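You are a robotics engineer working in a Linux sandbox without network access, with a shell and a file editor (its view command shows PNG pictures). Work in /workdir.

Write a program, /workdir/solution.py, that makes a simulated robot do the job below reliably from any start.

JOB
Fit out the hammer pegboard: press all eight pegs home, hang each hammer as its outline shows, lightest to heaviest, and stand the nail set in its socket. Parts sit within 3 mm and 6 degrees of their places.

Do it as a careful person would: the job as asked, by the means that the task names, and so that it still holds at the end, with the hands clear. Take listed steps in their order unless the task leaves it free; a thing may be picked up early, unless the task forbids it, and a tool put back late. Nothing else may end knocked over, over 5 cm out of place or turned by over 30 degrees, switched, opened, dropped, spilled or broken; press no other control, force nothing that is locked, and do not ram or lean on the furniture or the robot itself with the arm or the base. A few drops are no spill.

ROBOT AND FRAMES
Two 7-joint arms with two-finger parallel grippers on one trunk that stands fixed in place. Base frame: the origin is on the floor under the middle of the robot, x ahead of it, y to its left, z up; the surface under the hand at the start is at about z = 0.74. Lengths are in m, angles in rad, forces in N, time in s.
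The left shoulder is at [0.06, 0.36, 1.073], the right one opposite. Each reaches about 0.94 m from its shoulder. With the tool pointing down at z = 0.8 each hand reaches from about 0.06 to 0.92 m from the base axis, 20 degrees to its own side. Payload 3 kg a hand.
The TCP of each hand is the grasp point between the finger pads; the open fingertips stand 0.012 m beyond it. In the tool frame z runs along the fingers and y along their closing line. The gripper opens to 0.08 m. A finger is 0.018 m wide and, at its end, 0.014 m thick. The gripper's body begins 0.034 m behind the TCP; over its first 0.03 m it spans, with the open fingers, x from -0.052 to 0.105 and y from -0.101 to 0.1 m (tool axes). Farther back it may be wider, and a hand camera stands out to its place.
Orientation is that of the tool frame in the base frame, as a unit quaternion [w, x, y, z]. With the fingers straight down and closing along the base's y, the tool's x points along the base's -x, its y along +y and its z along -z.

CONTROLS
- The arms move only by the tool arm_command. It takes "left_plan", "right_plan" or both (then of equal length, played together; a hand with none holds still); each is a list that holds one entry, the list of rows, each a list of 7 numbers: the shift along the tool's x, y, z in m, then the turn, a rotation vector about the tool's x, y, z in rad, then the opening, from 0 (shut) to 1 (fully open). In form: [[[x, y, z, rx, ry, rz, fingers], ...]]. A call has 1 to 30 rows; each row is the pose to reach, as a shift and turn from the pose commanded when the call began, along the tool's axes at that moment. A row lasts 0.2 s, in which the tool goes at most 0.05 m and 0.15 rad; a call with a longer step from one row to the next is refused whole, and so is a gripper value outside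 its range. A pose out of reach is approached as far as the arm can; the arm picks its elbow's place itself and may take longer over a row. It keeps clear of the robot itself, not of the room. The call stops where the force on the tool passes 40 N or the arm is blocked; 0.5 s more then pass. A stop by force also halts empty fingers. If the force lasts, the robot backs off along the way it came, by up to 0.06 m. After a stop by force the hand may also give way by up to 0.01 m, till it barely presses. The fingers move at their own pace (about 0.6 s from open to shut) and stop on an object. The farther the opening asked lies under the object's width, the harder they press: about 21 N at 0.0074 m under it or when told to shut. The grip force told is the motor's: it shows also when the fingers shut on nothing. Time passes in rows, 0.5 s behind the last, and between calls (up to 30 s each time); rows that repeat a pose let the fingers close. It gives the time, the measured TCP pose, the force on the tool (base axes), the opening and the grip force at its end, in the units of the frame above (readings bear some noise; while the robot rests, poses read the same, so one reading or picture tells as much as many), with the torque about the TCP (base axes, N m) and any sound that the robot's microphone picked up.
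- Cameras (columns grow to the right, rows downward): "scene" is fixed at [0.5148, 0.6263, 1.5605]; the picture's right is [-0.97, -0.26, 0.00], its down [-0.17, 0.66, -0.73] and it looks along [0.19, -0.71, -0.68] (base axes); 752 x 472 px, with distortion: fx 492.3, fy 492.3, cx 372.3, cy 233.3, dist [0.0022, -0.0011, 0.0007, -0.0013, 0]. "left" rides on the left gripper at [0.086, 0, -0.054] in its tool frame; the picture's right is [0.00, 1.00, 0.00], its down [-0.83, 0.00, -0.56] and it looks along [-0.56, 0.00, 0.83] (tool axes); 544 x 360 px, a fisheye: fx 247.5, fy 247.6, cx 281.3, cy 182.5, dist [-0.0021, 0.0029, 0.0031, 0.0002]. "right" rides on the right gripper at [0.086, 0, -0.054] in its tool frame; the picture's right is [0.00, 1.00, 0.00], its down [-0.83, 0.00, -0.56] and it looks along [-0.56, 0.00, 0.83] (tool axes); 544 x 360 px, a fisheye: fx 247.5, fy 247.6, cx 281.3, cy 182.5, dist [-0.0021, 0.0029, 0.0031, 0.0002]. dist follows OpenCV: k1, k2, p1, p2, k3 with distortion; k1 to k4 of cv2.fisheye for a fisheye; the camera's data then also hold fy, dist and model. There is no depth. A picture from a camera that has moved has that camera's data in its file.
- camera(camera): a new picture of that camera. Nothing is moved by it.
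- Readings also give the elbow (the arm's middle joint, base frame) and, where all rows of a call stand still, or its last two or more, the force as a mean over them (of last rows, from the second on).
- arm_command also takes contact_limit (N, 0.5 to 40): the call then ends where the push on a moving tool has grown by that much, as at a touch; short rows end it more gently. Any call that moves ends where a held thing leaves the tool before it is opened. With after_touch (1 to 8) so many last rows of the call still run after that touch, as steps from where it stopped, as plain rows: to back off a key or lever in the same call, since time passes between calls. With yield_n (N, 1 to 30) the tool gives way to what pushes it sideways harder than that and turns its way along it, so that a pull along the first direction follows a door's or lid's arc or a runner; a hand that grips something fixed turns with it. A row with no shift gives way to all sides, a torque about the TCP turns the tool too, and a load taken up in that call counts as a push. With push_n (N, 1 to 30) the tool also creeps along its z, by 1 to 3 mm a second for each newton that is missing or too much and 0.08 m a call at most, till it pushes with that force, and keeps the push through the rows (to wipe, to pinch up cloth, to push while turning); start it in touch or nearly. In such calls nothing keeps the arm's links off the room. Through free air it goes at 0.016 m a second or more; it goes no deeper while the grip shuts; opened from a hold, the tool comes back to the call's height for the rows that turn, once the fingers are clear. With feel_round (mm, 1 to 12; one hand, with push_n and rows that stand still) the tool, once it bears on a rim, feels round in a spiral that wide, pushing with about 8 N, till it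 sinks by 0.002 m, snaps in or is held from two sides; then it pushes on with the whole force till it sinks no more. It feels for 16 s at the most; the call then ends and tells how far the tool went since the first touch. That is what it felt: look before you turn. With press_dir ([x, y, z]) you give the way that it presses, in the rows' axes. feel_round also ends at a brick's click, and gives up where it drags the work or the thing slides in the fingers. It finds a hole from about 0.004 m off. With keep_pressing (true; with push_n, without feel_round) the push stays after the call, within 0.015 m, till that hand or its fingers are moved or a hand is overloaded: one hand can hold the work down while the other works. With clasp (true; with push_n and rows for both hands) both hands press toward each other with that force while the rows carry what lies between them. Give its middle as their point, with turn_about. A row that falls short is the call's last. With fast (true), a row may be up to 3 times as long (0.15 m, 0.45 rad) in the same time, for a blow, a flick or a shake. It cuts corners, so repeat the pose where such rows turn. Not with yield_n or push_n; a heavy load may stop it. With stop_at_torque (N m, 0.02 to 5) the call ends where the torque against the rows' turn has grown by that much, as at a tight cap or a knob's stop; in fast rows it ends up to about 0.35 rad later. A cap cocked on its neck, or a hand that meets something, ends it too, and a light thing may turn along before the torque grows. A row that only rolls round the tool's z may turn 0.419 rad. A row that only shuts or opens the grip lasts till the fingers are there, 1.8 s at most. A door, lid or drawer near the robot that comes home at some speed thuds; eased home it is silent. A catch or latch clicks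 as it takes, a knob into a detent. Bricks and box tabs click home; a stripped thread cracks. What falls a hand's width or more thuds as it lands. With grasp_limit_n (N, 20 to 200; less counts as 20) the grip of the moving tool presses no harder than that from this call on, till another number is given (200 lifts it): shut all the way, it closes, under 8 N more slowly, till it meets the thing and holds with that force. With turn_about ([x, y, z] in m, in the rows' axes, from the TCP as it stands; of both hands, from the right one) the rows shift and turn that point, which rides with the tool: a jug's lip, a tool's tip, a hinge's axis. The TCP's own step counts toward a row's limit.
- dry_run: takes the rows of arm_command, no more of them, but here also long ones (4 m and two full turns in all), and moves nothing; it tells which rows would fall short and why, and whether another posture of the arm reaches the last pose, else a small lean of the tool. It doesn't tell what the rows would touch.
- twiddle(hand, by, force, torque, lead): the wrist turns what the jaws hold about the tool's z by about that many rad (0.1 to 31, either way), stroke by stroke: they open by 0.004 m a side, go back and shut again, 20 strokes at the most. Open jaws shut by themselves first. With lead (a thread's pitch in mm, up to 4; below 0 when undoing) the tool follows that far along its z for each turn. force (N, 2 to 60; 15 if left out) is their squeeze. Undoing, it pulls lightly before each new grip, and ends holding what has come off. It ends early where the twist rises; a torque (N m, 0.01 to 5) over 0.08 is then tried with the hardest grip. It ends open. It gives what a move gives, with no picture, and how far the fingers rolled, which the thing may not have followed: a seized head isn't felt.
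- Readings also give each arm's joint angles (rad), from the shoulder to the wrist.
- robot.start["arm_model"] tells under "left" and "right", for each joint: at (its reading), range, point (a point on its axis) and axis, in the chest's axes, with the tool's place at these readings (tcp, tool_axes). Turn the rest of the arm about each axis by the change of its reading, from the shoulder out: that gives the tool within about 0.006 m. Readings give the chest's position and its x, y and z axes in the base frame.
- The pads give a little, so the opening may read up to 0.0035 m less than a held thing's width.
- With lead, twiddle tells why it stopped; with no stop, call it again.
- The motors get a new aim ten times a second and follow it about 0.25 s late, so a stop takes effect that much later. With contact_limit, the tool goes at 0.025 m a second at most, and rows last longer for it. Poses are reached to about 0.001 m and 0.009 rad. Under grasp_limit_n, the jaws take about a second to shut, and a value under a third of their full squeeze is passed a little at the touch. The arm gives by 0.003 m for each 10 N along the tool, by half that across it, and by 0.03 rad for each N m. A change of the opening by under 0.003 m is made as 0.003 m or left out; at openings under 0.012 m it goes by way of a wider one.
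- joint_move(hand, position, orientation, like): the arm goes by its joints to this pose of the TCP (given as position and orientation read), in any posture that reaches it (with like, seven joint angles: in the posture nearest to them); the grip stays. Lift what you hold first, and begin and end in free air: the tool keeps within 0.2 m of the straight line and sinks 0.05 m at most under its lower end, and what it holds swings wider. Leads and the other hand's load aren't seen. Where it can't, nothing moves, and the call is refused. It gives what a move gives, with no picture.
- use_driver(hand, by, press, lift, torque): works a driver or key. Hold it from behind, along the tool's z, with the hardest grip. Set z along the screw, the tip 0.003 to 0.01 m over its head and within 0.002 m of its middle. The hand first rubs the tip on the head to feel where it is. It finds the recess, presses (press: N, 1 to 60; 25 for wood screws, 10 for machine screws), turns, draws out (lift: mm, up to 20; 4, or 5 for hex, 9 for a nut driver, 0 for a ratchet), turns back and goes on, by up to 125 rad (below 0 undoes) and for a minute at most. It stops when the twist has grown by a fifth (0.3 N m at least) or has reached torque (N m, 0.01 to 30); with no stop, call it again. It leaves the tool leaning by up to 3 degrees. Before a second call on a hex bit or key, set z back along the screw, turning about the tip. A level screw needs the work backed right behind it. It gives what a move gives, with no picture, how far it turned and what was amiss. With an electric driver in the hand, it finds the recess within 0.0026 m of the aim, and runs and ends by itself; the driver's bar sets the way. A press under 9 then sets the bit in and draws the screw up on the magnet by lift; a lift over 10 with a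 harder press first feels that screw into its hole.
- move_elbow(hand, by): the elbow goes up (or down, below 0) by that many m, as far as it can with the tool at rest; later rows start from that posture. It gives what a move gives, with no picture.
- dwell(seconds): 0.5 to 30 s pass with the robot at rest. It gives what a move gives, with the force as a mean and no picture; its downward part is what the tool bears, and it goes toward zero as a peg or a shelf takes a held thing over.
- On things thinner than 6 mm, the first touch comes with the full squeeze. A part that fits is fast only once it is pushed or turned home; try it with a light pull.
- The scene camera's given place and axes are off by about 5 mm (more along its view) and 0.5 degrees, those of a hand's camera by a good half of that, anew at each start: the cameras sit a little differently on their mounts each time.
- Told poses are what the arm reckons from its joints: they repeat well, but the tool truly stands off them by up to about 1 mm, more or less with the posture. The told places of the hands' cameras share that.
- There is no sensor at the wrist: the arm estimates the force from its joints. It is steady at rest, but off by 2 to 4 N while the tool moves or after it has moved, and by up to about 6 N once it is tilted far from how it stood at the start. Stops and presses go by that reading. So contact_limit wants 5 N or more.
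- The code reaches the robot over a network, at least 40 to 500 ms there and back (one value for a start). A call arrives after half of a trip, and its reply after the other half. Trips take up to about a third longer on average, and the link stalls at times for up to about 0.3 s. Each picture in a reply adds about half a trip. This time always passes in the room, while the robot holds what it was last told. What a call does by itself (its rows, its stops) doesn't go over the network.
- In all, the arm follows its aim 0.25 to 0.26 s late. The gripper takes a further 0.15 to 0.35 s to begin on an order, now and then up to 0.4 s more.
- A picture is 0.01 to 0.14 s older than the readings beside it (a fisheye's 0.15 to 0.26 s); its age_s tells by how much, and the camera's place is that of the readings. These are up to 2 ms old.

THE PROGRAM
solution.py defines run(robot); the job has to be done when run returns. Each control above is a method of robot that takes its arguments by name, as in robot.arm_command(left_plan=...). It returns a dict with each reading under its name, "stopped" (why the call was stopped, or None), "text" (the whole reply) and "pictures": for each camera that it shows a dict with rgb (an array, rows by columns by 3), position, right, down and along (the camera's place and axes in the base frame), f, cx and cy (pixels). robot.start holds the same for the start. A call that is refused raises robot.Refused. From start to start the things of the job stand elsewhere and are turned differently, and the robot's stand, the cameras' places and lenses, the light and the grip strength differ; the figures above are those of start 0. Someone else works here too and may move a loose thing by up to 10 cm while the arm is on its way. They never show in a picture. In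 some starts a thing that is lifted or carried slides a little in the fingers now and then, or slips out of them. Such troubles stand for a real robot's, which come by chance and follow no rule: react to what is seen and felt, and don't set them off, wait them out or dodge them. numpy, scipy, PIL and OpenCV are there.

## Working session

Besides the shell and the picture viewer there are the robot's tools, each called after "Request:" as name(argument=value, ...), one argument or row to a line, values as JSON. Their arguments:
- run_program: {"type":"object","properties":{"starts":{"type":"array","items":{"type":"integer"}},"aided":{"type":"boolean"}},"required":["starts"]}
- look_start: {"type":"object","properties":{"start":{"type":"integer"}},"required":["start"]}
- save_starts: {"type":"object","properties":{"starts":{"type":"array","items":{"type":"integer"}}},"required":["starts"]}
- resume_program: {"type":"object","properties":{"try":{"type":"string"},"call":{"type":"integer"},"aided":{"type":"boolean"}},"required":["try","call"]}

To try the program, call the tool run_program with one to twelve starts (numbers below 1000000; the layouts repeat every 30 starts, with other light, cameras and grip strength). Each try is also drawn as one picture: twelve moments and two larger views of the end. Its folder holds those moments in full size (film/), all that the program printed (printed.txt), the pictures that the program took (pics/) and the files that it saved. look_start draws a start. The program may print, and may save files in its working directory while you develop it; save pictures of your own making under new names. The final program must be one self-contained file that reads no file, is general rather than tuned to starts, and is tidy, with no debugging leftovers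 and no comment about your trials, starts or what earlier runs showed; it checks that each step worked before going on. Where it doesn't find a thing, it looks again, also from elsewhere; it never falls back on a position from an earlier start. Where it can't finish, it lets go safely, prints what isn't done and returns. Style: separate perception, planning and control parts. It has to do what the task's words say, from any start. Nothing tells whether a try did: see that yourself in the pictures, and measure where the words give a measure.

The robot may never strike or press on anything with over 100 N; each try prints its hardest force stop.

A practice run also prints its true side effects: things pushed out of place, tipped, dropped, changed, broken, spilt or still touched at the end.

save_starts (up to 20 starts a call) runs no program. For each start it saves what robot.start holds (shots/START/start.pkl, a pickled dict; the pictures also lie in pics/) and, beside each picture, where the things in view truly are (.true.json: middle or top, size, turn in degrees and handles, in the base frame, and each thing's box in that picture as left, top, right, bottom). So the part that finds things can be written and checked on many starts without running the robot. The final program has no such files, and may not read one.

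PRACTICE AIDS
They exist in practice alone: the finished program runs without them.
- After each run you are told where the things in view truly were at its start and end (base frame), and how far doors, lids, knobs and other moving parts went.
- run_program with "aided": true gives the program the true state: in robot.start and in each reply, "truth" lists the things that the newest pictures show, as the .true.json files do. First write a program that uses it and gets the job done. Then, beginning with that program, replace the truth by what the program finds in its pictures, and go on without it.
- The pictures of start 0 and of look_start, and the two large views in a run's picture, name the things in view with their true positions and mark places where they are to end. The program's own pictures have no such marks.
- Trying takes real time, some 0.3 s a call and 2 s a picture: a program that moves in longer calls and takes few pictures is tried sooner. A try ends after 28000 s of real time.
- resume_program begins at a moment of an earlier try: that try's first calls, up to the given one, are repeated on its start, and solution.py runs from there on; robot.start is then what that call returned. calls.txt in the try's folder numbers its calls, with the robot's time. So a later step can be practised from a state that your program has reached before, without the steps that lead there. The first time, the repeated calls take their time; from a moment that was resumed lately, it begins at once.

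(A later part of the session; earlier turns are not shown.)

View /workdir/runs/013_start3/film.png

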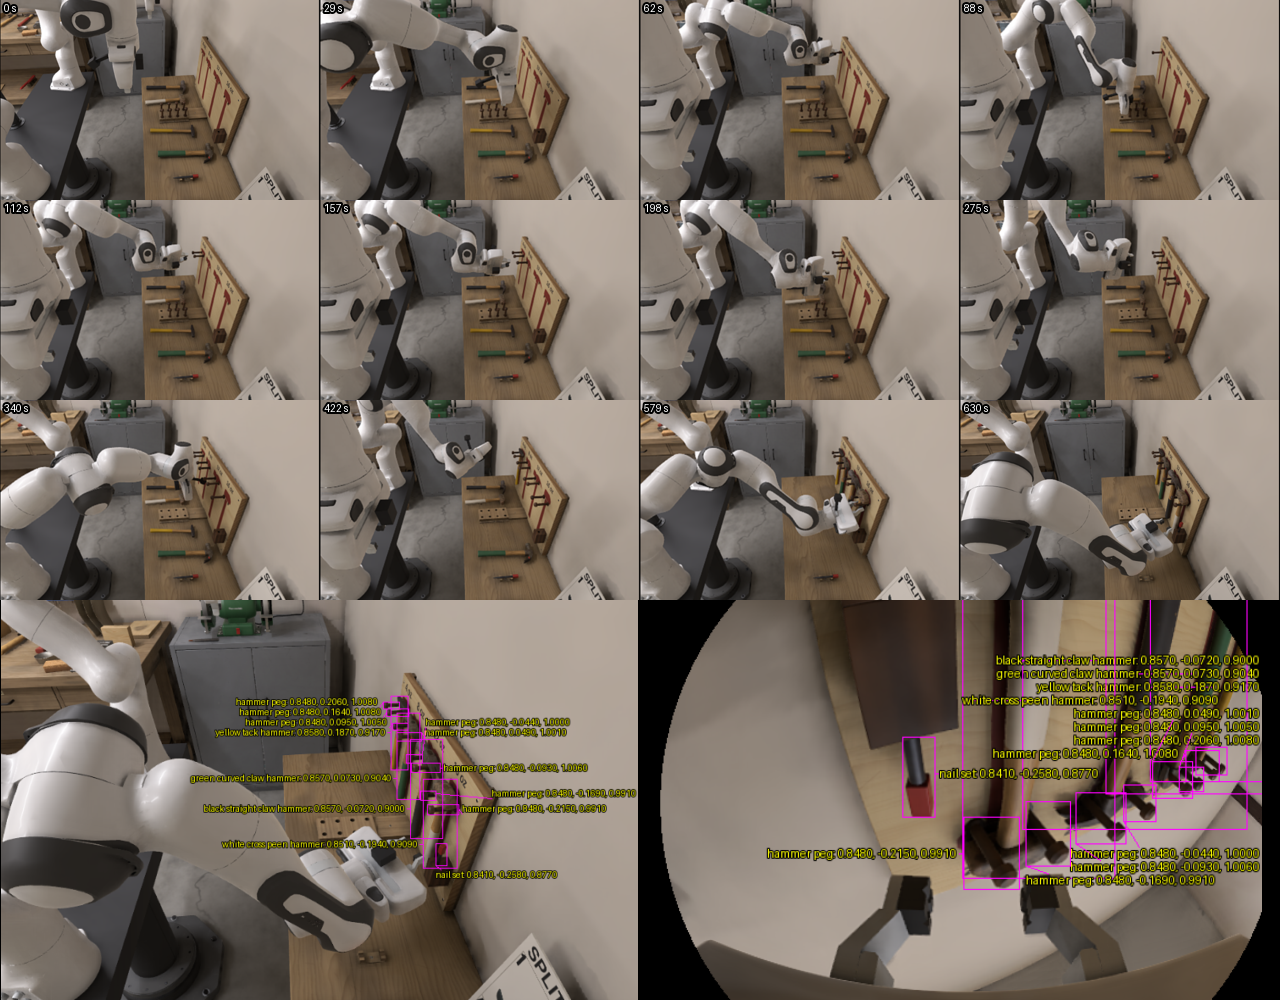

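```bash
cd /workdir && ls && wc -l src/*.py && cat src/a_geometry.py src/b_models.py
```

```text
__pycache__
dev
pics
runs
shots
solution.py
src
start0
view
   70 src/a_geometry.py
  202 src/b_models.py
  340 src/c_perception.py
  255 src/d_planning.py
  179 src/e_passages.py
  104 src/f_control.py
  244 src/g_job.py
 1394 total
"""Fits out the hammer pegboard: presses the pegs home, hangs the hammers and stands the nail set.

The file has six parts: geometry, models, perception, planning, control and the job.
A pose is a 4 x 4 matrix. Tables of shapes are in mm, all else is in m, rad and N.
"""
from dataclasses import dataclass, replace
from heapq import merge
from itertools import islice, repeat

import cv2
import numpy as np
from scipy.spatial.transform import Rotation

MM = 0.001


class Setback(Exception):
    """A step did not work; the job may look again and retry."""


# ======================================================================================
# Geometry
# ======================================================================================

def shift(x=0.0, y=0.0, z=0.0):
    pose = np.eye(4)
    pose[:3, 3] = x, y, z
    return pose


def turn(x=0.0, y=0.0, z=0.0):
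    pose = np.eye(4)
    pose[:3, :3] = cv2.Rodrigues(np.array([x, y, z], float))[0]
    return pose


def step(six):
    """The pose made of a shift and a rotation vector."""
    return shift(*six[:3]) @ turn(*six[3:])


def step_between(start, end):
    """The shift and rotation vector that lead from one pose to another, in the axes of the first."""
    change = inv(start) @ end
    return np.r_[change[:3, 3], Rotation.from_matrix(change[:3, :3]).as_rotvec()]


def line(start, end, count):
    """Evenly spaced poses after start, up to end."""
    whole = step_between(start, end)
    return [start @ step(whole * (k + 1) / count) for k in range(count)]


def placed(pose, points):
    """Points given in a frame, in the axes that its pose (or each of many poses) is given in."""
    points = np.asarray(points, float)
    if pose.ndim == 2:
        return points @ pose[:3, :3].T + pose[:3, 3]
    return points @ pose[:, :3, :3].transpose(0, 2, 1) + pose[:, None, :3, 3]


def norm(vectors):
    return np.linalg.norm(vectors, axis=-1)


def distance(pose, other):
    return norm(pose[:3, 3] - other[:3, 3])


inv = np.linalg.inv


# ======================================================================================
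# Models
#
# The board's frame stands on the table under the board's face, in line with the middle
# of the peg rack: x into the board, y to the left, z up. A part's frame is at its top
# (head, knob or cap) with z pointing out of that top; a hanging hammer has the board's axes.
# ======================================================================================

class Shape:
    """A union of convex pieces, each spanning two neighbouring rings of a painted section."""

    def __init__(self, *sections):
        self.sections = sections
        self.pieces = [np.vstack(rings[k:k + 2]) for _, rings in sections for k in range(len(rings) - 1)]
        self.paints = [paint for paint, rings in sections for _ in range(len(rings) - 1)]
        self.points = np.vstack(self.pieces)


def oval(squareness):
    """A unit ring: a circle at squareness 2, more and more a square above that."""
    angle = np.linspace(0, 2 * np.pi, 16, endpoint=False)
    circle = np.c_[np.cos(angle), np.sin(angle)]
    return np.sign(circle) * np.abs(circle) ** (2 / squareness)


def rod(stations, flatten=1.0, squareness=2):
    """Rings along -z from (distance from the top, radius)."""
    ring = oval(squareness)
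    return np.array([np.c_[ring * [flatten * radius, radius], np.full(len(ring), -depth)]
                     for depth, radius in stations]) * MM


def head(stations):
    """Rings along y from (y, top, bottom, half thickness, squareness)."""
    rings = []
    for y, top, bottom, half, squareness in stations:
        across, up = oval(squareness).T
        rings.append(np.c_[across * half, np.full(len(up), y), (up * (bottom - top) - top - bottom) / 2])
    return np.array(rings) * MM


def block(*stations):
    """Oblong rings along z from (z, x from, x to, y from, y to)."""
    return np.array([[(x0, y0, z), (x1, y0, z), (x1, y1, z), (x0, y1, z)] for z, x0, x1, y0, y1 in stations]) * MM


def skin(rings, spacing):
    """Points over the sides of a section, about a spacing apart."""
    patches = []
    for near, far in zip(rings, rings[1:]):
        for ring in np.linspace(near, far, 2 + int(norm(far - near).max() / spacing)):
            patches += [np.linspace(a, b, 1 + int(norm(b - a) / spacing), endpoint=False)
                        for a, b in zip(ring, np.roll(ring, 1, axis=0))]
    points = np.vstack(patches)
    return points[np.unique(np.round(points / (spacing / 2)), axis=0, return_index=True)[1]]


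@dataclass(eq=False)
class Kind:
    """What is known of a part before it is seen."""
    name: str
    shape: Shape
    badge: str            # the paint that gives it away
    length: float
    width: float          # between the pads
    rest_height: float    # of its axis, lying on a top
    balance: float        # distance of the centre of mass from the top
    home: np.ndarray = None    # in the board's frame

    def __post_init__(self):
        self.skin = np.vstack([skin(rings, 6 * MM) for _, rings in self.shape.sections])


def hammer_kind(name, colour, y, balance, head_stations, handle):
    shape = Shape(("steel", head(head_stations)), ("ash", rod(handle[:3], 0.8, 2.5)),
                  (colour, rod(handle[2:], 0.8, 2.5)))
    half = max(station[3] for station in head_stations) * MM
    return Kind(name, shape, colour, handle[-1][0] * MM, 2 * handle[1][1] * MM, half, balance * MM,
                shift(-COLLAR - half - 1.5 * MM, y * MM, 289.2 * MM))


COLLAR = 3 * MM
HAMMERS = [
    hammer_kind("4 oz tack hammer", "yellow", 199.3, 55,
                [(42.6, 5.2, 13, 4, 3), (24, 1.9, 16.8, 7.4, 3), (10, 0.7, 18.3, 8.8, 3), (-8, 0, 18, 9, 3),
                 (-35.1, 1.9, 15.5, 6.8, 3)],
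                [(17, 8.3), (73, 7.2), (112.5, 8.6), (140, 9), (175, 9.2), (221, 10.6), (225, 9)]),
    hammer_kind("8 oz curved claw hammer", "green", 86.2, 60,
                [(47.8, 1.7, 23.4, 11, 2), (36.5, 1.4, 23.7, 11.2, 2), (25, 4.7, 19.5, 7.5, 2),
                 (13.5, 3.6, 20.5, 8.5, 2), (13.3, 3, 36.5, 10.5, 4), (10, 0.1, 36.5, 11, 5),
                 (-8.5, 0.1, 36.5, 11, 5), (-14.7, 2.8, 36.5, 10.5, 4), (-14.9, 2.8, 20.8, 10, 4),
                 (-20, 5.4, 21, 10, 4), (-24.7, 8.2, 24, 10, 4), (-32.8, 16, 30.1, 10, 4),
                 (-38.8, 25.4, 37.4, 9.5, 4), (-43.7, 35.7, 44.4, 9, 4), (-47.3, 48, 49.4, 8, 4)],
                [(35, 11), (79, 9.6), (125, 11.5), (160, 12), (200, 12.4), (245, 14.4), (250, 12)]),
    hammer_kind("12 oz straight claw hammer", "black", -53.9, 60,
                [(59.7, 1.8, 27, 12.6, 2), (37, 1.3, 27.3, 13, 2), (24.9, 6, 24.5, 9.3, 2), (14.8, 2.2, 27.1, 12, 2),
                 (14.6, 0.1, 37.9, 11.5, 5), (-12, 0.1, 37.9, 11.5, 5), (-14.7, 1.7, 37.9, 11.5, 5),
                 (-14.9, 1.8, 18.2, 11, 4), (-26.5, 4.4, 17.6, 11, 4), (-38.2, 8.8, 19.1, 11, 4),
                 (-54.3, 18.4, 23.7, 10.5, 4), (-63.1, 25.3, 26.5, 9, 4)],
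                [(36, 11.3), (85, 10), (129, 11.9), (165, 12.4), (208, 12.8), (253, 14.5), (258, 12.3)]),
    hammer_kind("16 oz cross peen hammer", "white", -177.7, 52,
                [(33, 6.7, 28, 11, 3), (30.3, 2.9, 32.3, 14.7, 3), (22.7, 0.9, 33.2, 16, 3.5),
                 (-14.1, 0.1, 33.3, 16, 4), (-25.5, 5.6, 32.8, 14.5, 3.5), (-33.5, 12, 31.4, 12, 3),
                 (-37.2, 16.7, 27.6, 8, 3)],
                [(32, 11), (74, 9.5), (120, 11.6), (155, 12.2), (192, 12.4), (235, 14.3), (240, 12.2)]),
]
PEG = Kind("peg", Shape(("walnut", rod([(0, 6), (3, 9), (10, 9)])), ("walnut", rod([(9, 5), (56, 5)])),
                        ("walnut", rod([(55, 9), (58, 9)])), ("walnut", rod([(57, 5.5), (69, 5.5), (72, 3.5)]))),
           "walnut", 72 * MM, 10 * MM, 9 * MM, 32 * MM)
SEATED_PEG = Shape(*PEG.shape.sections[:3])
PEG_STANDS_OUT = 58 * MM
NAIL_SET = Kind("nail set", Shape(("red", rod([(0, 5.5), (22, 5.5)], squareness=12)),
                                  ("steel", rod([(21, 4), (75, 4), (104, 1.1)]))),
                "red", 104 * MM, 11 * MM, 5 * MM, 40 * MM, shift(-30 * MM, -244.4 * MM, 190 * MM))

# Each paint as the logarithm of its colour over the table's: brightness, red-green, yellow-blue.
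TINTS = {"yellow": (0.04, 0.04, 0.86), "green": (-0.27, -0.57, -0.26), "black": (-0.62, -0.12, -0.3),
         "white": (0.58, -0.12, -0.26), "ash": (0.09, 0.08, 0.19), "steel": (-0.5, -0.05, -0.19),
         "red": (-0.31, 0.67, 0.25), "walnut": (-0.55, 0.16, 0.08)}

HOLES = np.array([(0, 221, 266.2), (0, 178.9, 266.5), (0, 110.3, 264.6), (0, 63.2, 260.4), (0, -28.8, 260.1),
                  (0, -77.8, 266.7), (0, -154.2, 251), (0, -200.2, 250.9)]) * MM
PEG_HOMES = [shift(*hole) @ turn(y=-np.pi / 2) @ shift(z=PEG_STANDS_OUT) for hole in HOLES]
RACK_PLACES = [shift((-248 + 42 * row) * MM, side * MM, 78 * MM) for side in (24, -24) for row in range(4)]
SOCKET = block((77, -44.5, 0, -261, -227.6), (134.5, -44.5, 0, -261, -227.6))
SOCKET_TOP = SOCKET[..., 2].max()

# What shows on the board's face: the painted outlines, the holes and the socket.
BOARD = Shape(*[("outline", placed(kind.home, rings) * [0, 1, 1])
                for kind in HAMMERS for _, rings in kind.shape.sections],
              *[("hole", hole + rod([(0, 5.9)] * 2)[..., ::-1]) for hole in HOLES], ("socket", SOCKET))

TABLE_HEIGHT = 0.74
TABLE = block((-60, -355, 22, -1100, 395), (0, -355, 22, -1100, 395))
RACK = block((0, -266, 0, -40, 40), (20, -266, 0, -40, 40))
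RACK_TOP = RACK[..., 2].max()
CRADLE_RISE = 11 * MM
FURNITURE = {
    "table": TABLE, "rack": RACK, "socket": SOCKET,
    "rack's foot": block((0, -266, -104, -55, 55), (4, -266, -104, -55, 55)),
    "wall": block((-700, 20, 200, -1500, 1500), (1200, 20, 200, -1500, 1500)),
    "board": block((0, 0, 22, -277, 265), (345, 0, 22, -277, 265)),
    "cradle": block((0, -214, -157, -381, -358), (18, -214, -157, -381, -358)),
    "other work": block((0, -310, 0, -1100, -470), (35, -310, 0, -1100, -470)),
    "other tools": block((0, -330, 0, -1100, -640), (150, -330, 0, -1100, -640)),
    "poster": block((0, -80, 22, -1100, -495), (330, -80, 22, -1100, -495)),
}
TOPS = ("table", "rack", "rack's foot", "cradle")
ROBOT_STAND = block((0, -400, 200, -550, 550), (750, -400, 200, -550, 550))
ARM_BASE = block((-340, -90, 90, -90, 90), (90, -90, 90, -90, 90))

# The dark finger pads of the open hand as its camera sees them, in the tool's frame.
PAD_RIM = np.array([(8, 49.9, 10.7), (8, 38.6, 10.5), (-1, 38, 9.4), (-6, 39.1, 8.1), (-10, 40.6, -4.2),
                    (-10, 49.3, -4.1), (8, 49.6, -4.6)]) * MM
PADS = Shape(*[("pad", [PAD_RIM * [1, side, 1]] * 2) for side in (1, -1)])

CAMERA_PLACE, CAMERA_ALONG = np.array([(0.086, 0, -0.054), (-0.56, 0, 0.83)])
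FULL_OPENING = 0.08
PALM_DEPTH = 34 * MM
FINGER = block((12, -9, 9, 0, 13), (-5, -9, 9, 0, 15), (-22, -10.5, 10.5, 0, 26), (-34, -10.5, 10.5, 0, 26))
HAND_BODY = [block((-34, 0, 0, -80, 80), (-34, -21, 21, -101, 101), (-60, -26, 26, -103, 103),
                   (-100, -32, 32, -95, 95), (-135, -42, 42, -90, 90)),
             block((-47, -52, -22, -32, 32), (-85, -52, -22, -32, 32)),
             block((-47, 88, 100, -18, 18), (-68, 72, 114, -18, 18), (-90, 30, 100, -18, 18))]
PALM_EDGE = Shape(*[("hand", block((-34, -21, 21, y, y + 26), (-50, -24, 24, y, y + 26)))
                    for y in range(-104, 104, 26)])


def fingers(points, opening):
    """Points of one finger, for both fingers at an opening."""
    return [(points + [0, opening / 2, 0]) * [1, side, 1] for side in (1, -1)]


FINGER_SKIN = skin(FINGER, 6 * MM)
BODY_SKIN = np.vstack([skin(rings, 11 * MM) for rings in HAND_BODY])


def hand_points(opening):
    return np.vstack([BODY_SKIN] + fingers(FINGER_SKIN, opening))


@dataclass(eq=False)
class Part:
    kind: Kind
    pose: np.ndarray = None    # in the base frame; None while it is held or lost
    home: np.ndarray = None    # in the board's frame, once it is there
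    seated: bool = False       # a peg with its tenon in a hole

    @property
    def shape(self):
        return SEATED_PEG if self.seated else self.kind.shape


@dataclass
class Scene:
    board: np.ndarray
    parts: list

    def standing(self, without=()):
        return [part for part in self.parts if part.pose is not None and part not in without]
```

```bash
cd /workdir && cat src/c_perception.py
```

```text
# ======================================================================================
# Perception
# ======================================================================================

# From red, green and blue to brightness, red against green, and yellow against blue.
OPPONENT = np.array([[1 / 3, 1 / 3, 1 / 3], [1.5, -1.5, 0], [0.6, 0.6, -1.2]], np.float32)


def told_camera_pose(picture):
    pose = shift(*picture["position"])
    axes = np.array([picture["right"], picture["down"], picture["along"]]).T
    pose[:3, :3] = Rotation.from_matrix(axes).as_matrix()
    return pose


def sample(image, pixels):
    grid = np.asarray(pixels, np.float32).reshape(-1, pixels.shape[-2], 2)
    values = cv2.remap(image, grid, None, cv2.INTER_LINEAR)
    return values.reshape(pixels.shape[:-1] + image.shape[2:])


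class View:
    """A picture with its lens, its pose, and a mask of where nothing known is in the way."""

    def __init__(self, picture, pose):
        self.pose = pose
        self.rgb = np.asarray(picture["rgb"], np.float32)
        self.colour = cv2.GaussianBlur(self.rgb, (0, 0), 0.6) @ OPPONENT.T
        self.focus = np.array([picture["f"], picture.get("fy", picture["f"])])
        self.centre = np.array([picture["cx"], picture["cy"]])
        self.dist = np.r_[picture.get("dist", []), np.zeros(5)]
        self.fisheye = picture.get("model") == "fisheye"
        rows, columns = np.indices(self.rgb.shape[:2])
        self.free = np.zeros(rows.shape, np.uint8)
        self.fingers = self.free.copy()
        self.free[2:-2, 2:-2] = 1
        if self.fisheye:
            self.free[np.hypot(columns - self.centre[0], rows - self.centre[1]) > 1.06 * self.focus[0]] = 0

    def lens(self, points):
        """Pixels of points given in the camera's axes."""
        flat, depth, k = points[..., :2], points[..., 2:], self.dist
        if self.fisheye:
            radius = norm(flat)[..., None] + 1e-12
            angle = np.minimum(np.arctan2(radius, depth), 1.6)
            a2 = angle ** 2
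            bent = flat / radius * angle * (1 + a2 * (k[0] + a2 * (k[1] + a2 * (k[2] + a2 * k[3]))))
        else:
            flat = np.clip(flat / np.maximum(depth, 1e-6), -2, 2)
            r2 = (flat ** 2).sum(-1, keepdims=True)
            skew = np.array([k[3], k[2]])
            bent = flat * (1 + r2 * (k[0] + r2 * (k[1] + r2 * k[4])) + 2 * (flat @ skew)[..., None]) + r2 * skew
        return bent * self.focus + self.centre

    def pixels(self, points):
        return self.lens(placed(inv(self.pose), points))

    def cover(self, shape, pose, margin=0):
        """A mask of the pixels that a shape covers."""
        mask = np.zeros_like(self.free)
        for piece in shape.pieces:
            hull = cv2.convexHull(np.int32(self.pixels(placed(pose, piece)) * 16))
            cv2.fillConvexPoly(mask, hull, 1, shift=4)
        return cv2.dilate(mask, np.ones((2 * margin + 1,) * 2, np.uint8))

    def screened(self, parts):
        """A mask of what the hand, the thing in it and these parts hide."""
        mask = self.fingers.copy()
        for part in parts:
            mask |= self.cover(part.shape, part.pose, 3)
        return mask

    def range_to(self, shape, pose):
        return norm(placed(pose, shape.points.mean(0)) - self.pose[:3, 3])


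def silhouette(view, shape, pose):
    """Points along a shape's outline in a view: in its own frame, as pixels, their outward normals, their paints."""
    to_camera = inv(view.pose) @ pose
    fine = np.zeros(np.multiply(view.free.shape, 2), np.uint8)
    starts, ends, paints = [], [], []
    for piece, paint in zip(shape.pieces, shape.paints):
        pixels = view.lens(placed(to_camera, piece))
        hull = cv2.convexHull(np.float32(pixels), returnPoints=False)[:, 0]
        cv2.fillConvexPoly(fine, np.int32(pixels[hull] * 32), 1, shift=4)
        starts.append(piece[hull])
        ends.append(piece[np.roll(hull, -1)])
        paints += [paint] * len(hull)
    starts, ends = np.vstack(starts), np.vstack(ends)
    spans = view.lens(placed(to_camera, ends)) - view.lens(placed(to_camera, starts))
    lengths = norm(spans) + 1e-9
    total = np.cumsum(lengths)
    marks = np.arange(1e-3, total[-1], max(2.0, total[-1] / 4000))
    edge = np.searchsorted(total, marks)
    points = ends[edge] + (starts - ends)[edge] * ((total[edge] - marks) / lengths[edge])[:, None]
    pixels = view.lens(placed(to_camera, points))
    normals = spans[edge][:, ::-1] * [1, -1] / lengths[edge, None]
    keep = sample(fine, 2 * (pixels + 1.2 * normals)) == 0
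    return points[keep], pixels[keep], normals[keep], np.array(paints)[edge[keep]]


class Trace:
    """The edges that a view shows near the outline of a shape."""

    def __init__(self, view, shape, covered, pose, reach):
        self.view = view
        points, pixels, normals, paints = silhouette(view, shape, pose)
        free = np.uint8(view.free > covered)
        self.outline_size = len(points)
        self.points, self.normals, self.paints = points[:0], normals[:0], paints[:0]
        self.found, self.strength = pixels[:0], np.zeros(0)
        seen = (sample(free, pixels + 2 * normals) & sample(free, pixels - 2 * normals)) > 0
        if seen.any():
            self.points, self.normals, self.paints = points[seen], normals[seen], paints[seen]
            self._seek(pixels[seen], reach, free)

    def _seek(self, pixels, reach, free):
        """Along each normal, takes the sharp change of colour that has the shape's own paint on its inner side."""
        offsets = np.arange(-reach - 2.5, reach + 2.51, 0.5)
        probes = pixels[:, None] + offsets[:, None] * self.normals[:, None]
        aside = (self.normals[:, ::-1] * [1, -1])[:, None]
        profile = np.mean([sample(self.view.colour, probes + k * aside) for k in (-1, 0, 1)], axis=0)
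        level = profile[..., 0].mean(1)[:, None] + 15
        change = norm(profile[:, 4:] - profile[:, :-4]) / level
        own = sample(self.view.colour, pixels - 2.5 * self.normals)
        for paint in set(self.paints):
            own[self.paints == paint] = np.median(own[self.paints == paint], axis=0)
        unlike = norm((profile - own[:, None]) * [0.5, 1, 1]) / level
        inner, outer = unlike[:, :-10], unlike[:, 10:]
        before, middle, after = change[:, 2:-4], change[:, 3:-3], change[:, 4:-2]
        offsets = offsets[5:-5]
        merit = (np.sqrt(middle) * (middle >= before) * (middle >= after) * sample(free, probes[:, 5:-5])
                 * (outer + 0.05) / (outer + inner + 0.1) * np.exp(-(offsets / reach) ** 2))
        at = np.arange(len(pixels)), merit.argmax(1)
        between = 0.25 * (after - before)[at] / np.maximum((2 * middle - before - after)[at], 1e-6)
        self.found = pixels + (offsets[at[1]] + np.clip(between, -0.25, 0.25))[:, None] * self.normals
        self.strength = np.clip(middle[at] / 0.12, 0, 1) ** 2 * (merit[at] > 0)

    def misfit(self, pose):
        return ((self.view.pixels(placed(pose, self.points)) - self.found) * self.normals).sum(1)


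@dataclass
class Fit:
    pose: np.ndarray
    support: float    # share of the visible outline that lies on an edge
    visible: float    # share of the outline that could be seen


def fit_shape(sights, guess, slack, reach, pivot=np.eye(4)):
    """Moves a rigid thing onto its edges; a sight is a view, a shape of the thing, and a mask of what hides that.

    slack tells how far the guess may be off, as a shift and turn in the frame pivot (given in the thing's own).
    """
    slack = np.array(slack, float)
    loose = np.flatnonzero(slack)
    amounts = np.zeros(len(loose))

    def pose_at(values):
        six = np.zeros(6)
        six[loose] = values * slack[loose]
        return guess @ pivot @ step(six) @ inv(pivot)

    def misfits(values):
        return np.concatenate([trace.misfit(pose_at(values)) for trace in traces])

    for span in np.round(np.r_[np.geomspace(reach, 2.5, 2 + int(reach) // 3), 2.5] * 2) / 2:
        traces = [Trace(*sight, pose_at(amounts), span) for sight in sights]
        strength = np.concatenate([trace.strength for trace in traces])
        if len(strength) < 12:
            return Fit(guess, 0.0, 0.0)
        errors = misfits(amounts)
        slopes = np.array([misfits(amounts + 0.01 * unit) - errors for unit in np.eye(len(loose))]).T / 0.01
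        change = np.zeros(len(loose))
        for tolerance in np.geomspace(span, 0.28 * span, 6):
            weights = strength / (1 + ((errors + slopes @ change) / tolerance) ** 2) ** 2 / (2 * tolerance) ** 2
            weighted = slopes.T * weights
            change = -np.linalg.solve(weighted @ slopes + np.eye(len(loose)), weighted @ errors + amounts)
        amounts += change
    support = np.mean(strength * (np.abs(misfits(amounts)) < 1.2))
    return Fit(pose_at(amounts), float(support), len(strength) / sum(trace.outline_size for trace in traces))


def hand_view(picture, tool, mount, opening):
    """A hand camera's view; its mask leaves out the palm, and its fingers are noted apart."""
    view = View(picture, tool @ mount)
    view.free &= 1 - view.cover(PALM_EDGE, tool, 3)
    view.fingers = view.cover(Shape(*[("hand", rings) for rings in fingers(FINGER, opening)]), tool, 2)
    return view


def calibrate_mount(picture, told_mount):
    """Where a hand's camera sits on its tool, from the pads of the open hand if they show."""
    fit = fit_shape([(View(picture, np.eye(4)), PADS, 0)], inv(told_mount), [3 * MM] * 3 + [0.004] * 3, 20, told_mount)
    return inv(fit.pose) if fit.support > 0.6 else told_mount


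def search_board(views):
    """A rough pose of the board: where the red of the pictures best fills its painted handles."""
    on = np.array([placed(kind.home, (0, 0, -depth)) * [0, 1, 1] for kind in HAMMERS
                   for depth in np.linspace(0.01, kind.length - 0.01, 7)])
    points = np.vstack([on, on[np.arange(len(on)) % 7 > 0] + [0, 0.03, 0], on[np.arange(len(on)) % 7 > 0] - [0, 0.03, 0],
                        on[::7] + [0, 0, 0.025]])
    weights = np.where(np.arange(len(points)) < len(on), 1.0, -len(on) / (len(points) - len(on)))
    reds = [cv2.GaussianBlur(np.clip(2.5 * np.log((view.rgb[..., 0] + 5) / (view.rgb[..., 1] + 5)) - 0.8, 0, 1)
                             * (view.free > view.fingers), (0, 0), 1.5) for view in views]

    def best(xs, ys, zs, yaws):
        poses = np.array([shift(x, y, z) @ turn(z=yaw) for x in xs for y in ys for z in zs for yaw in yaws])
        spots = placed(poses, points)
        return poses[np.argmax(sum(sample(red, view.pixels(spots)) @ weights for view, red in zip(views, reds)))]

    rough = best(np.arange(0.7, 1.1, 0.012), np.arange(-0.4, 0.4, 0.01), [TABLE_HEIGHT], [-0.15, 0, 0.15])
    near = np.linspace(-0.02, 0.02, 9)
    return best(rough[0, 3] + near, rough[1, 3] + near, rough[2, 3] + near[::2], np.linspace(-0.2, 0.2, 11))


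def fit_board(views, scene, slack, reach):
    """Fits the board's face together with the pegs that are seated in it."""
    pegs = [part for part in scene.standing() if part.seated]
    others = scene.standing(pegs)
    sights = [(view, BOARD, view.screened(pegs + others)) for view in views]
    if pegs:
        row = Shape(*[(paint, placed(peg.home, rings)) for peg in pegs for paint, rings in SEATED_PEG.sections])
        sights += [(view, row, view.screened(others)) for view in views]
    return fit_shape(sights, scene.board, [slack, slack, slack, 0, 0, slack * 2], reach, shift(z=0.2))


LYING = turn(y=np.pi / 2)
TINT_AXES = np.array([[1 / 3, 1 / 3, 1 / 3], [1, -1, 0], [0.5, 0.5, -1]], np.float32)
TINT_SCALE = np.array([0.35, 0.08, 0.15], np.float32)


def tints(view, board):
    """The view's colours measured against the table's own, or None if it shows too little of the table."""
    logs = np.log(cv2.GaussianBlur(view.rgb, (0, 0), 0.8) + 5) @ TINT_AXES.T
    pixels = view.pixels(placed(board, np.mgrid[-0.34:-0.02:0.01, -0.45:0.38:0.01, 0:1].reshape(3, -1).T))[None]
    seen = sample(np.uint8(view.free > view.fingers), pixels)[0] > 0
    return logs - np.median(sample(logs, pixels)[0][seen], axis=0) if seen.sum() > 200 else None


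def likeness(tint, paint):
    wanted = np.float32(TINTS[paint]) / TINT_SCALE
    return np.clip(1.15 - 1.3 * norm(tint / TINT_SCALE - wanted) / norm(wanted), 0, 1).astype(np.float32)


def search_lying(view, board, kind, height, covered):
    """Rough poses of a part that lies on a top of that height: where its paints show and their surround doesn't."""
    tint = tints(view, board)
    if tint is None:
        return []
    cell, corner = 3 * MM, np.array([-0.42, -0.64])
    grid = np.mgrid[0:148, 0:350].transpose(1, 2, 0) * cell + corner
    pixels = view.pixels(placed(board, np.dstack([grid, np.full(grid.shape[:2], height + kind.rest_height)])))
    free = sample(np.uint8(view.free > covered), pixels)
    maps = {paint: sample(likeness(tint, paint), pixels) * free for paint in set(kind.shape.paints)}

    probes = []
    for paint, rings in kind.shape.sections:
        middles = np.vstack([np.linspace(a, b, 1 + int(norm(b - a) / 0.012), endpoint=False)
                             for a, b in zip(rings.mean(1), rings.mean(1)[1:])])
        if abs(middles[:, 1]).max() > 0.01:
            middles = middles[abs(middles[:, 1]) < 0.03]
        probes.append((paint, middles, 1.0 if paint == kind.badge else 0.4))
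    badge = np.vstack([middles for paint, middles, _ in probes if paint == kind.badge])
    anchor = badge.mean(0)
    ends = np.array([badge[0] + [0, 0, 0.01], badge[-1] - [0, 0, 0.02]]).repeat(len(badge) // 3 + 1, axis=0)
    aside = [0, kind.width / 2 + 0.011, 0]
    probes = [probe for probe in probes if probe[0] != kind.badge] + [
        (kind.badge, badge, 1.0), (kind.badge, np.vstack([badge + aside, badge - aside, ends]), -1.0)]

    cells = np.argwhere(maps[kind.badge] > 0.35)
    cells = cells[np.argsort(-maps[kind.badge][tuple(cells.T)])][::1 + len(cells) // 700]
    if not len(cells):
        return []
    headings = np.array([turn(z=angle) @ LYING @ shift(*-anchor) for angle in np.radians(np.arange(0, 360, 3))])
    scores = sum(weight * sample(maps[paint], (cells[:, None, None] + placed(headings, points)[..., :2] / cell)
                                 .reshape(len(cells), -1, 2)[..., ::-1]).reshape(len(cells), len(headings), -1).mean(2)
                 for paint, points, weight in probes)
    poses = []
    while len(poses) < 3 and scores.max() > 0.3:
        at, heading = np.unravel_index(scores.argmax(), scores.shape)
        poses.append(board @ shift(*(cells[at] * cell + corner), height + kind.rest_height) @ headings[heading])
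        scores[np.ix_(norm(cells - cells[at]) * cell < kind.length / 3,
                      headings[:, :3, 2] @ headings[heading, :3, 2] > 0)] = 0
    return poses


def best_fit(sights, guesses, slack, reach, pivot=np.eye(4)):
    """The fit from the first guess that leaves no doubt, else the best from all."""
    best = Fit(guesses[0], 0.0, 0.0)
    for guess in guesses:
        fit = fit_shape(sights, guess, slack, reach, pivot)
        best = max(best, fit, key=lambda fit: fit.support * (fit.visible > 0.15))
        if best.support > 0.72:
            break
    return best


def sights_of(views, scene, part, pose):
    """A part in the views, hidden by the hand and by the parts that are nearer."""
    return [(view, part.shape, view.screened([
        other for other in scene.standing([part])
        if view.range_to(other.shape, other.pose) < view.range_to(part.shape, pose)])) for view in views]


def fit_resting(views, scene, part, guesses, reach):
    """Fits a part that stands or lies on a top."""
    upright = guesses[0][2, 2] > 0.9
    slack = [0.005, 0.005, 0.001, 0, 0, 0] if upright else [0.0015, 0.01, 0.01, 0.06, 0.02, 0]
    return best_fit(sights_of(views, scene, part, guesses[0]), guesses, slack, reach, shift(z=-part.kind.length / 2))


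def search_resting(views, scene, part):
    """The best fit of a part that may lie anywhere on the bench."""
    heights = (0, CRADLE_RISE if part.kind is NAIL_SET else RACK_TOP)
    guesses = [guess for height in heights for view in views
               for guess in search_lying(view, scene.board, part.kind, height, view.fingers)]
    fits = [fit_resting(views, scene, part, [guess], 6) for guess in guesses]
    return max(fits, key=lambda fit: fit.support * (fit.visible > 0.3), default=Fit(None, 0.0, 0.0))


def fit_held(view, tool, kind, grasp):
    """Fits a part between the pads, where it can have slid and pivoted."""
    slides = [(0, 0), (0, 5), (0, -5), (0, 10), (0, -10), (4, 0), (-4, 0), (0, 16), (0, -16)]
    guesses = [tool @ inv(grasp) @ shift(x * MM, 0, z * MM) for x, z in slides]
    covered = 0 if abs(grasp[2, 2]) > 0.9 else view.fingers
    slack = [0.002, 0.0005, 0.004, 0.005, 0.04, 0.02 * (kind in HAMMERS)]
    return best_fit([(view, kind.shape, covered)], guesses, slack, 10, shift(*grasp[:3, 3]))


def fit_placed(view, scene, part, pose):
    """Fits a part that should be at home with this pose."""
    if part.kind is PEG:
        guesses, slack = [pose @ shift(z=out * MM) for out in (0, 4, 8)], [0.0005, 0.0005, 0.004, 0.01, 0.01, 0]
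    else:
        guesses, slack = [pose, pose @ shift(x=-0.008)], [0.004, 0.004, 0.004, 0.05, 0.03, 0.03]
    return best_fit(sights_of([view], scene, part, pose), guesses, slack, 8)
```

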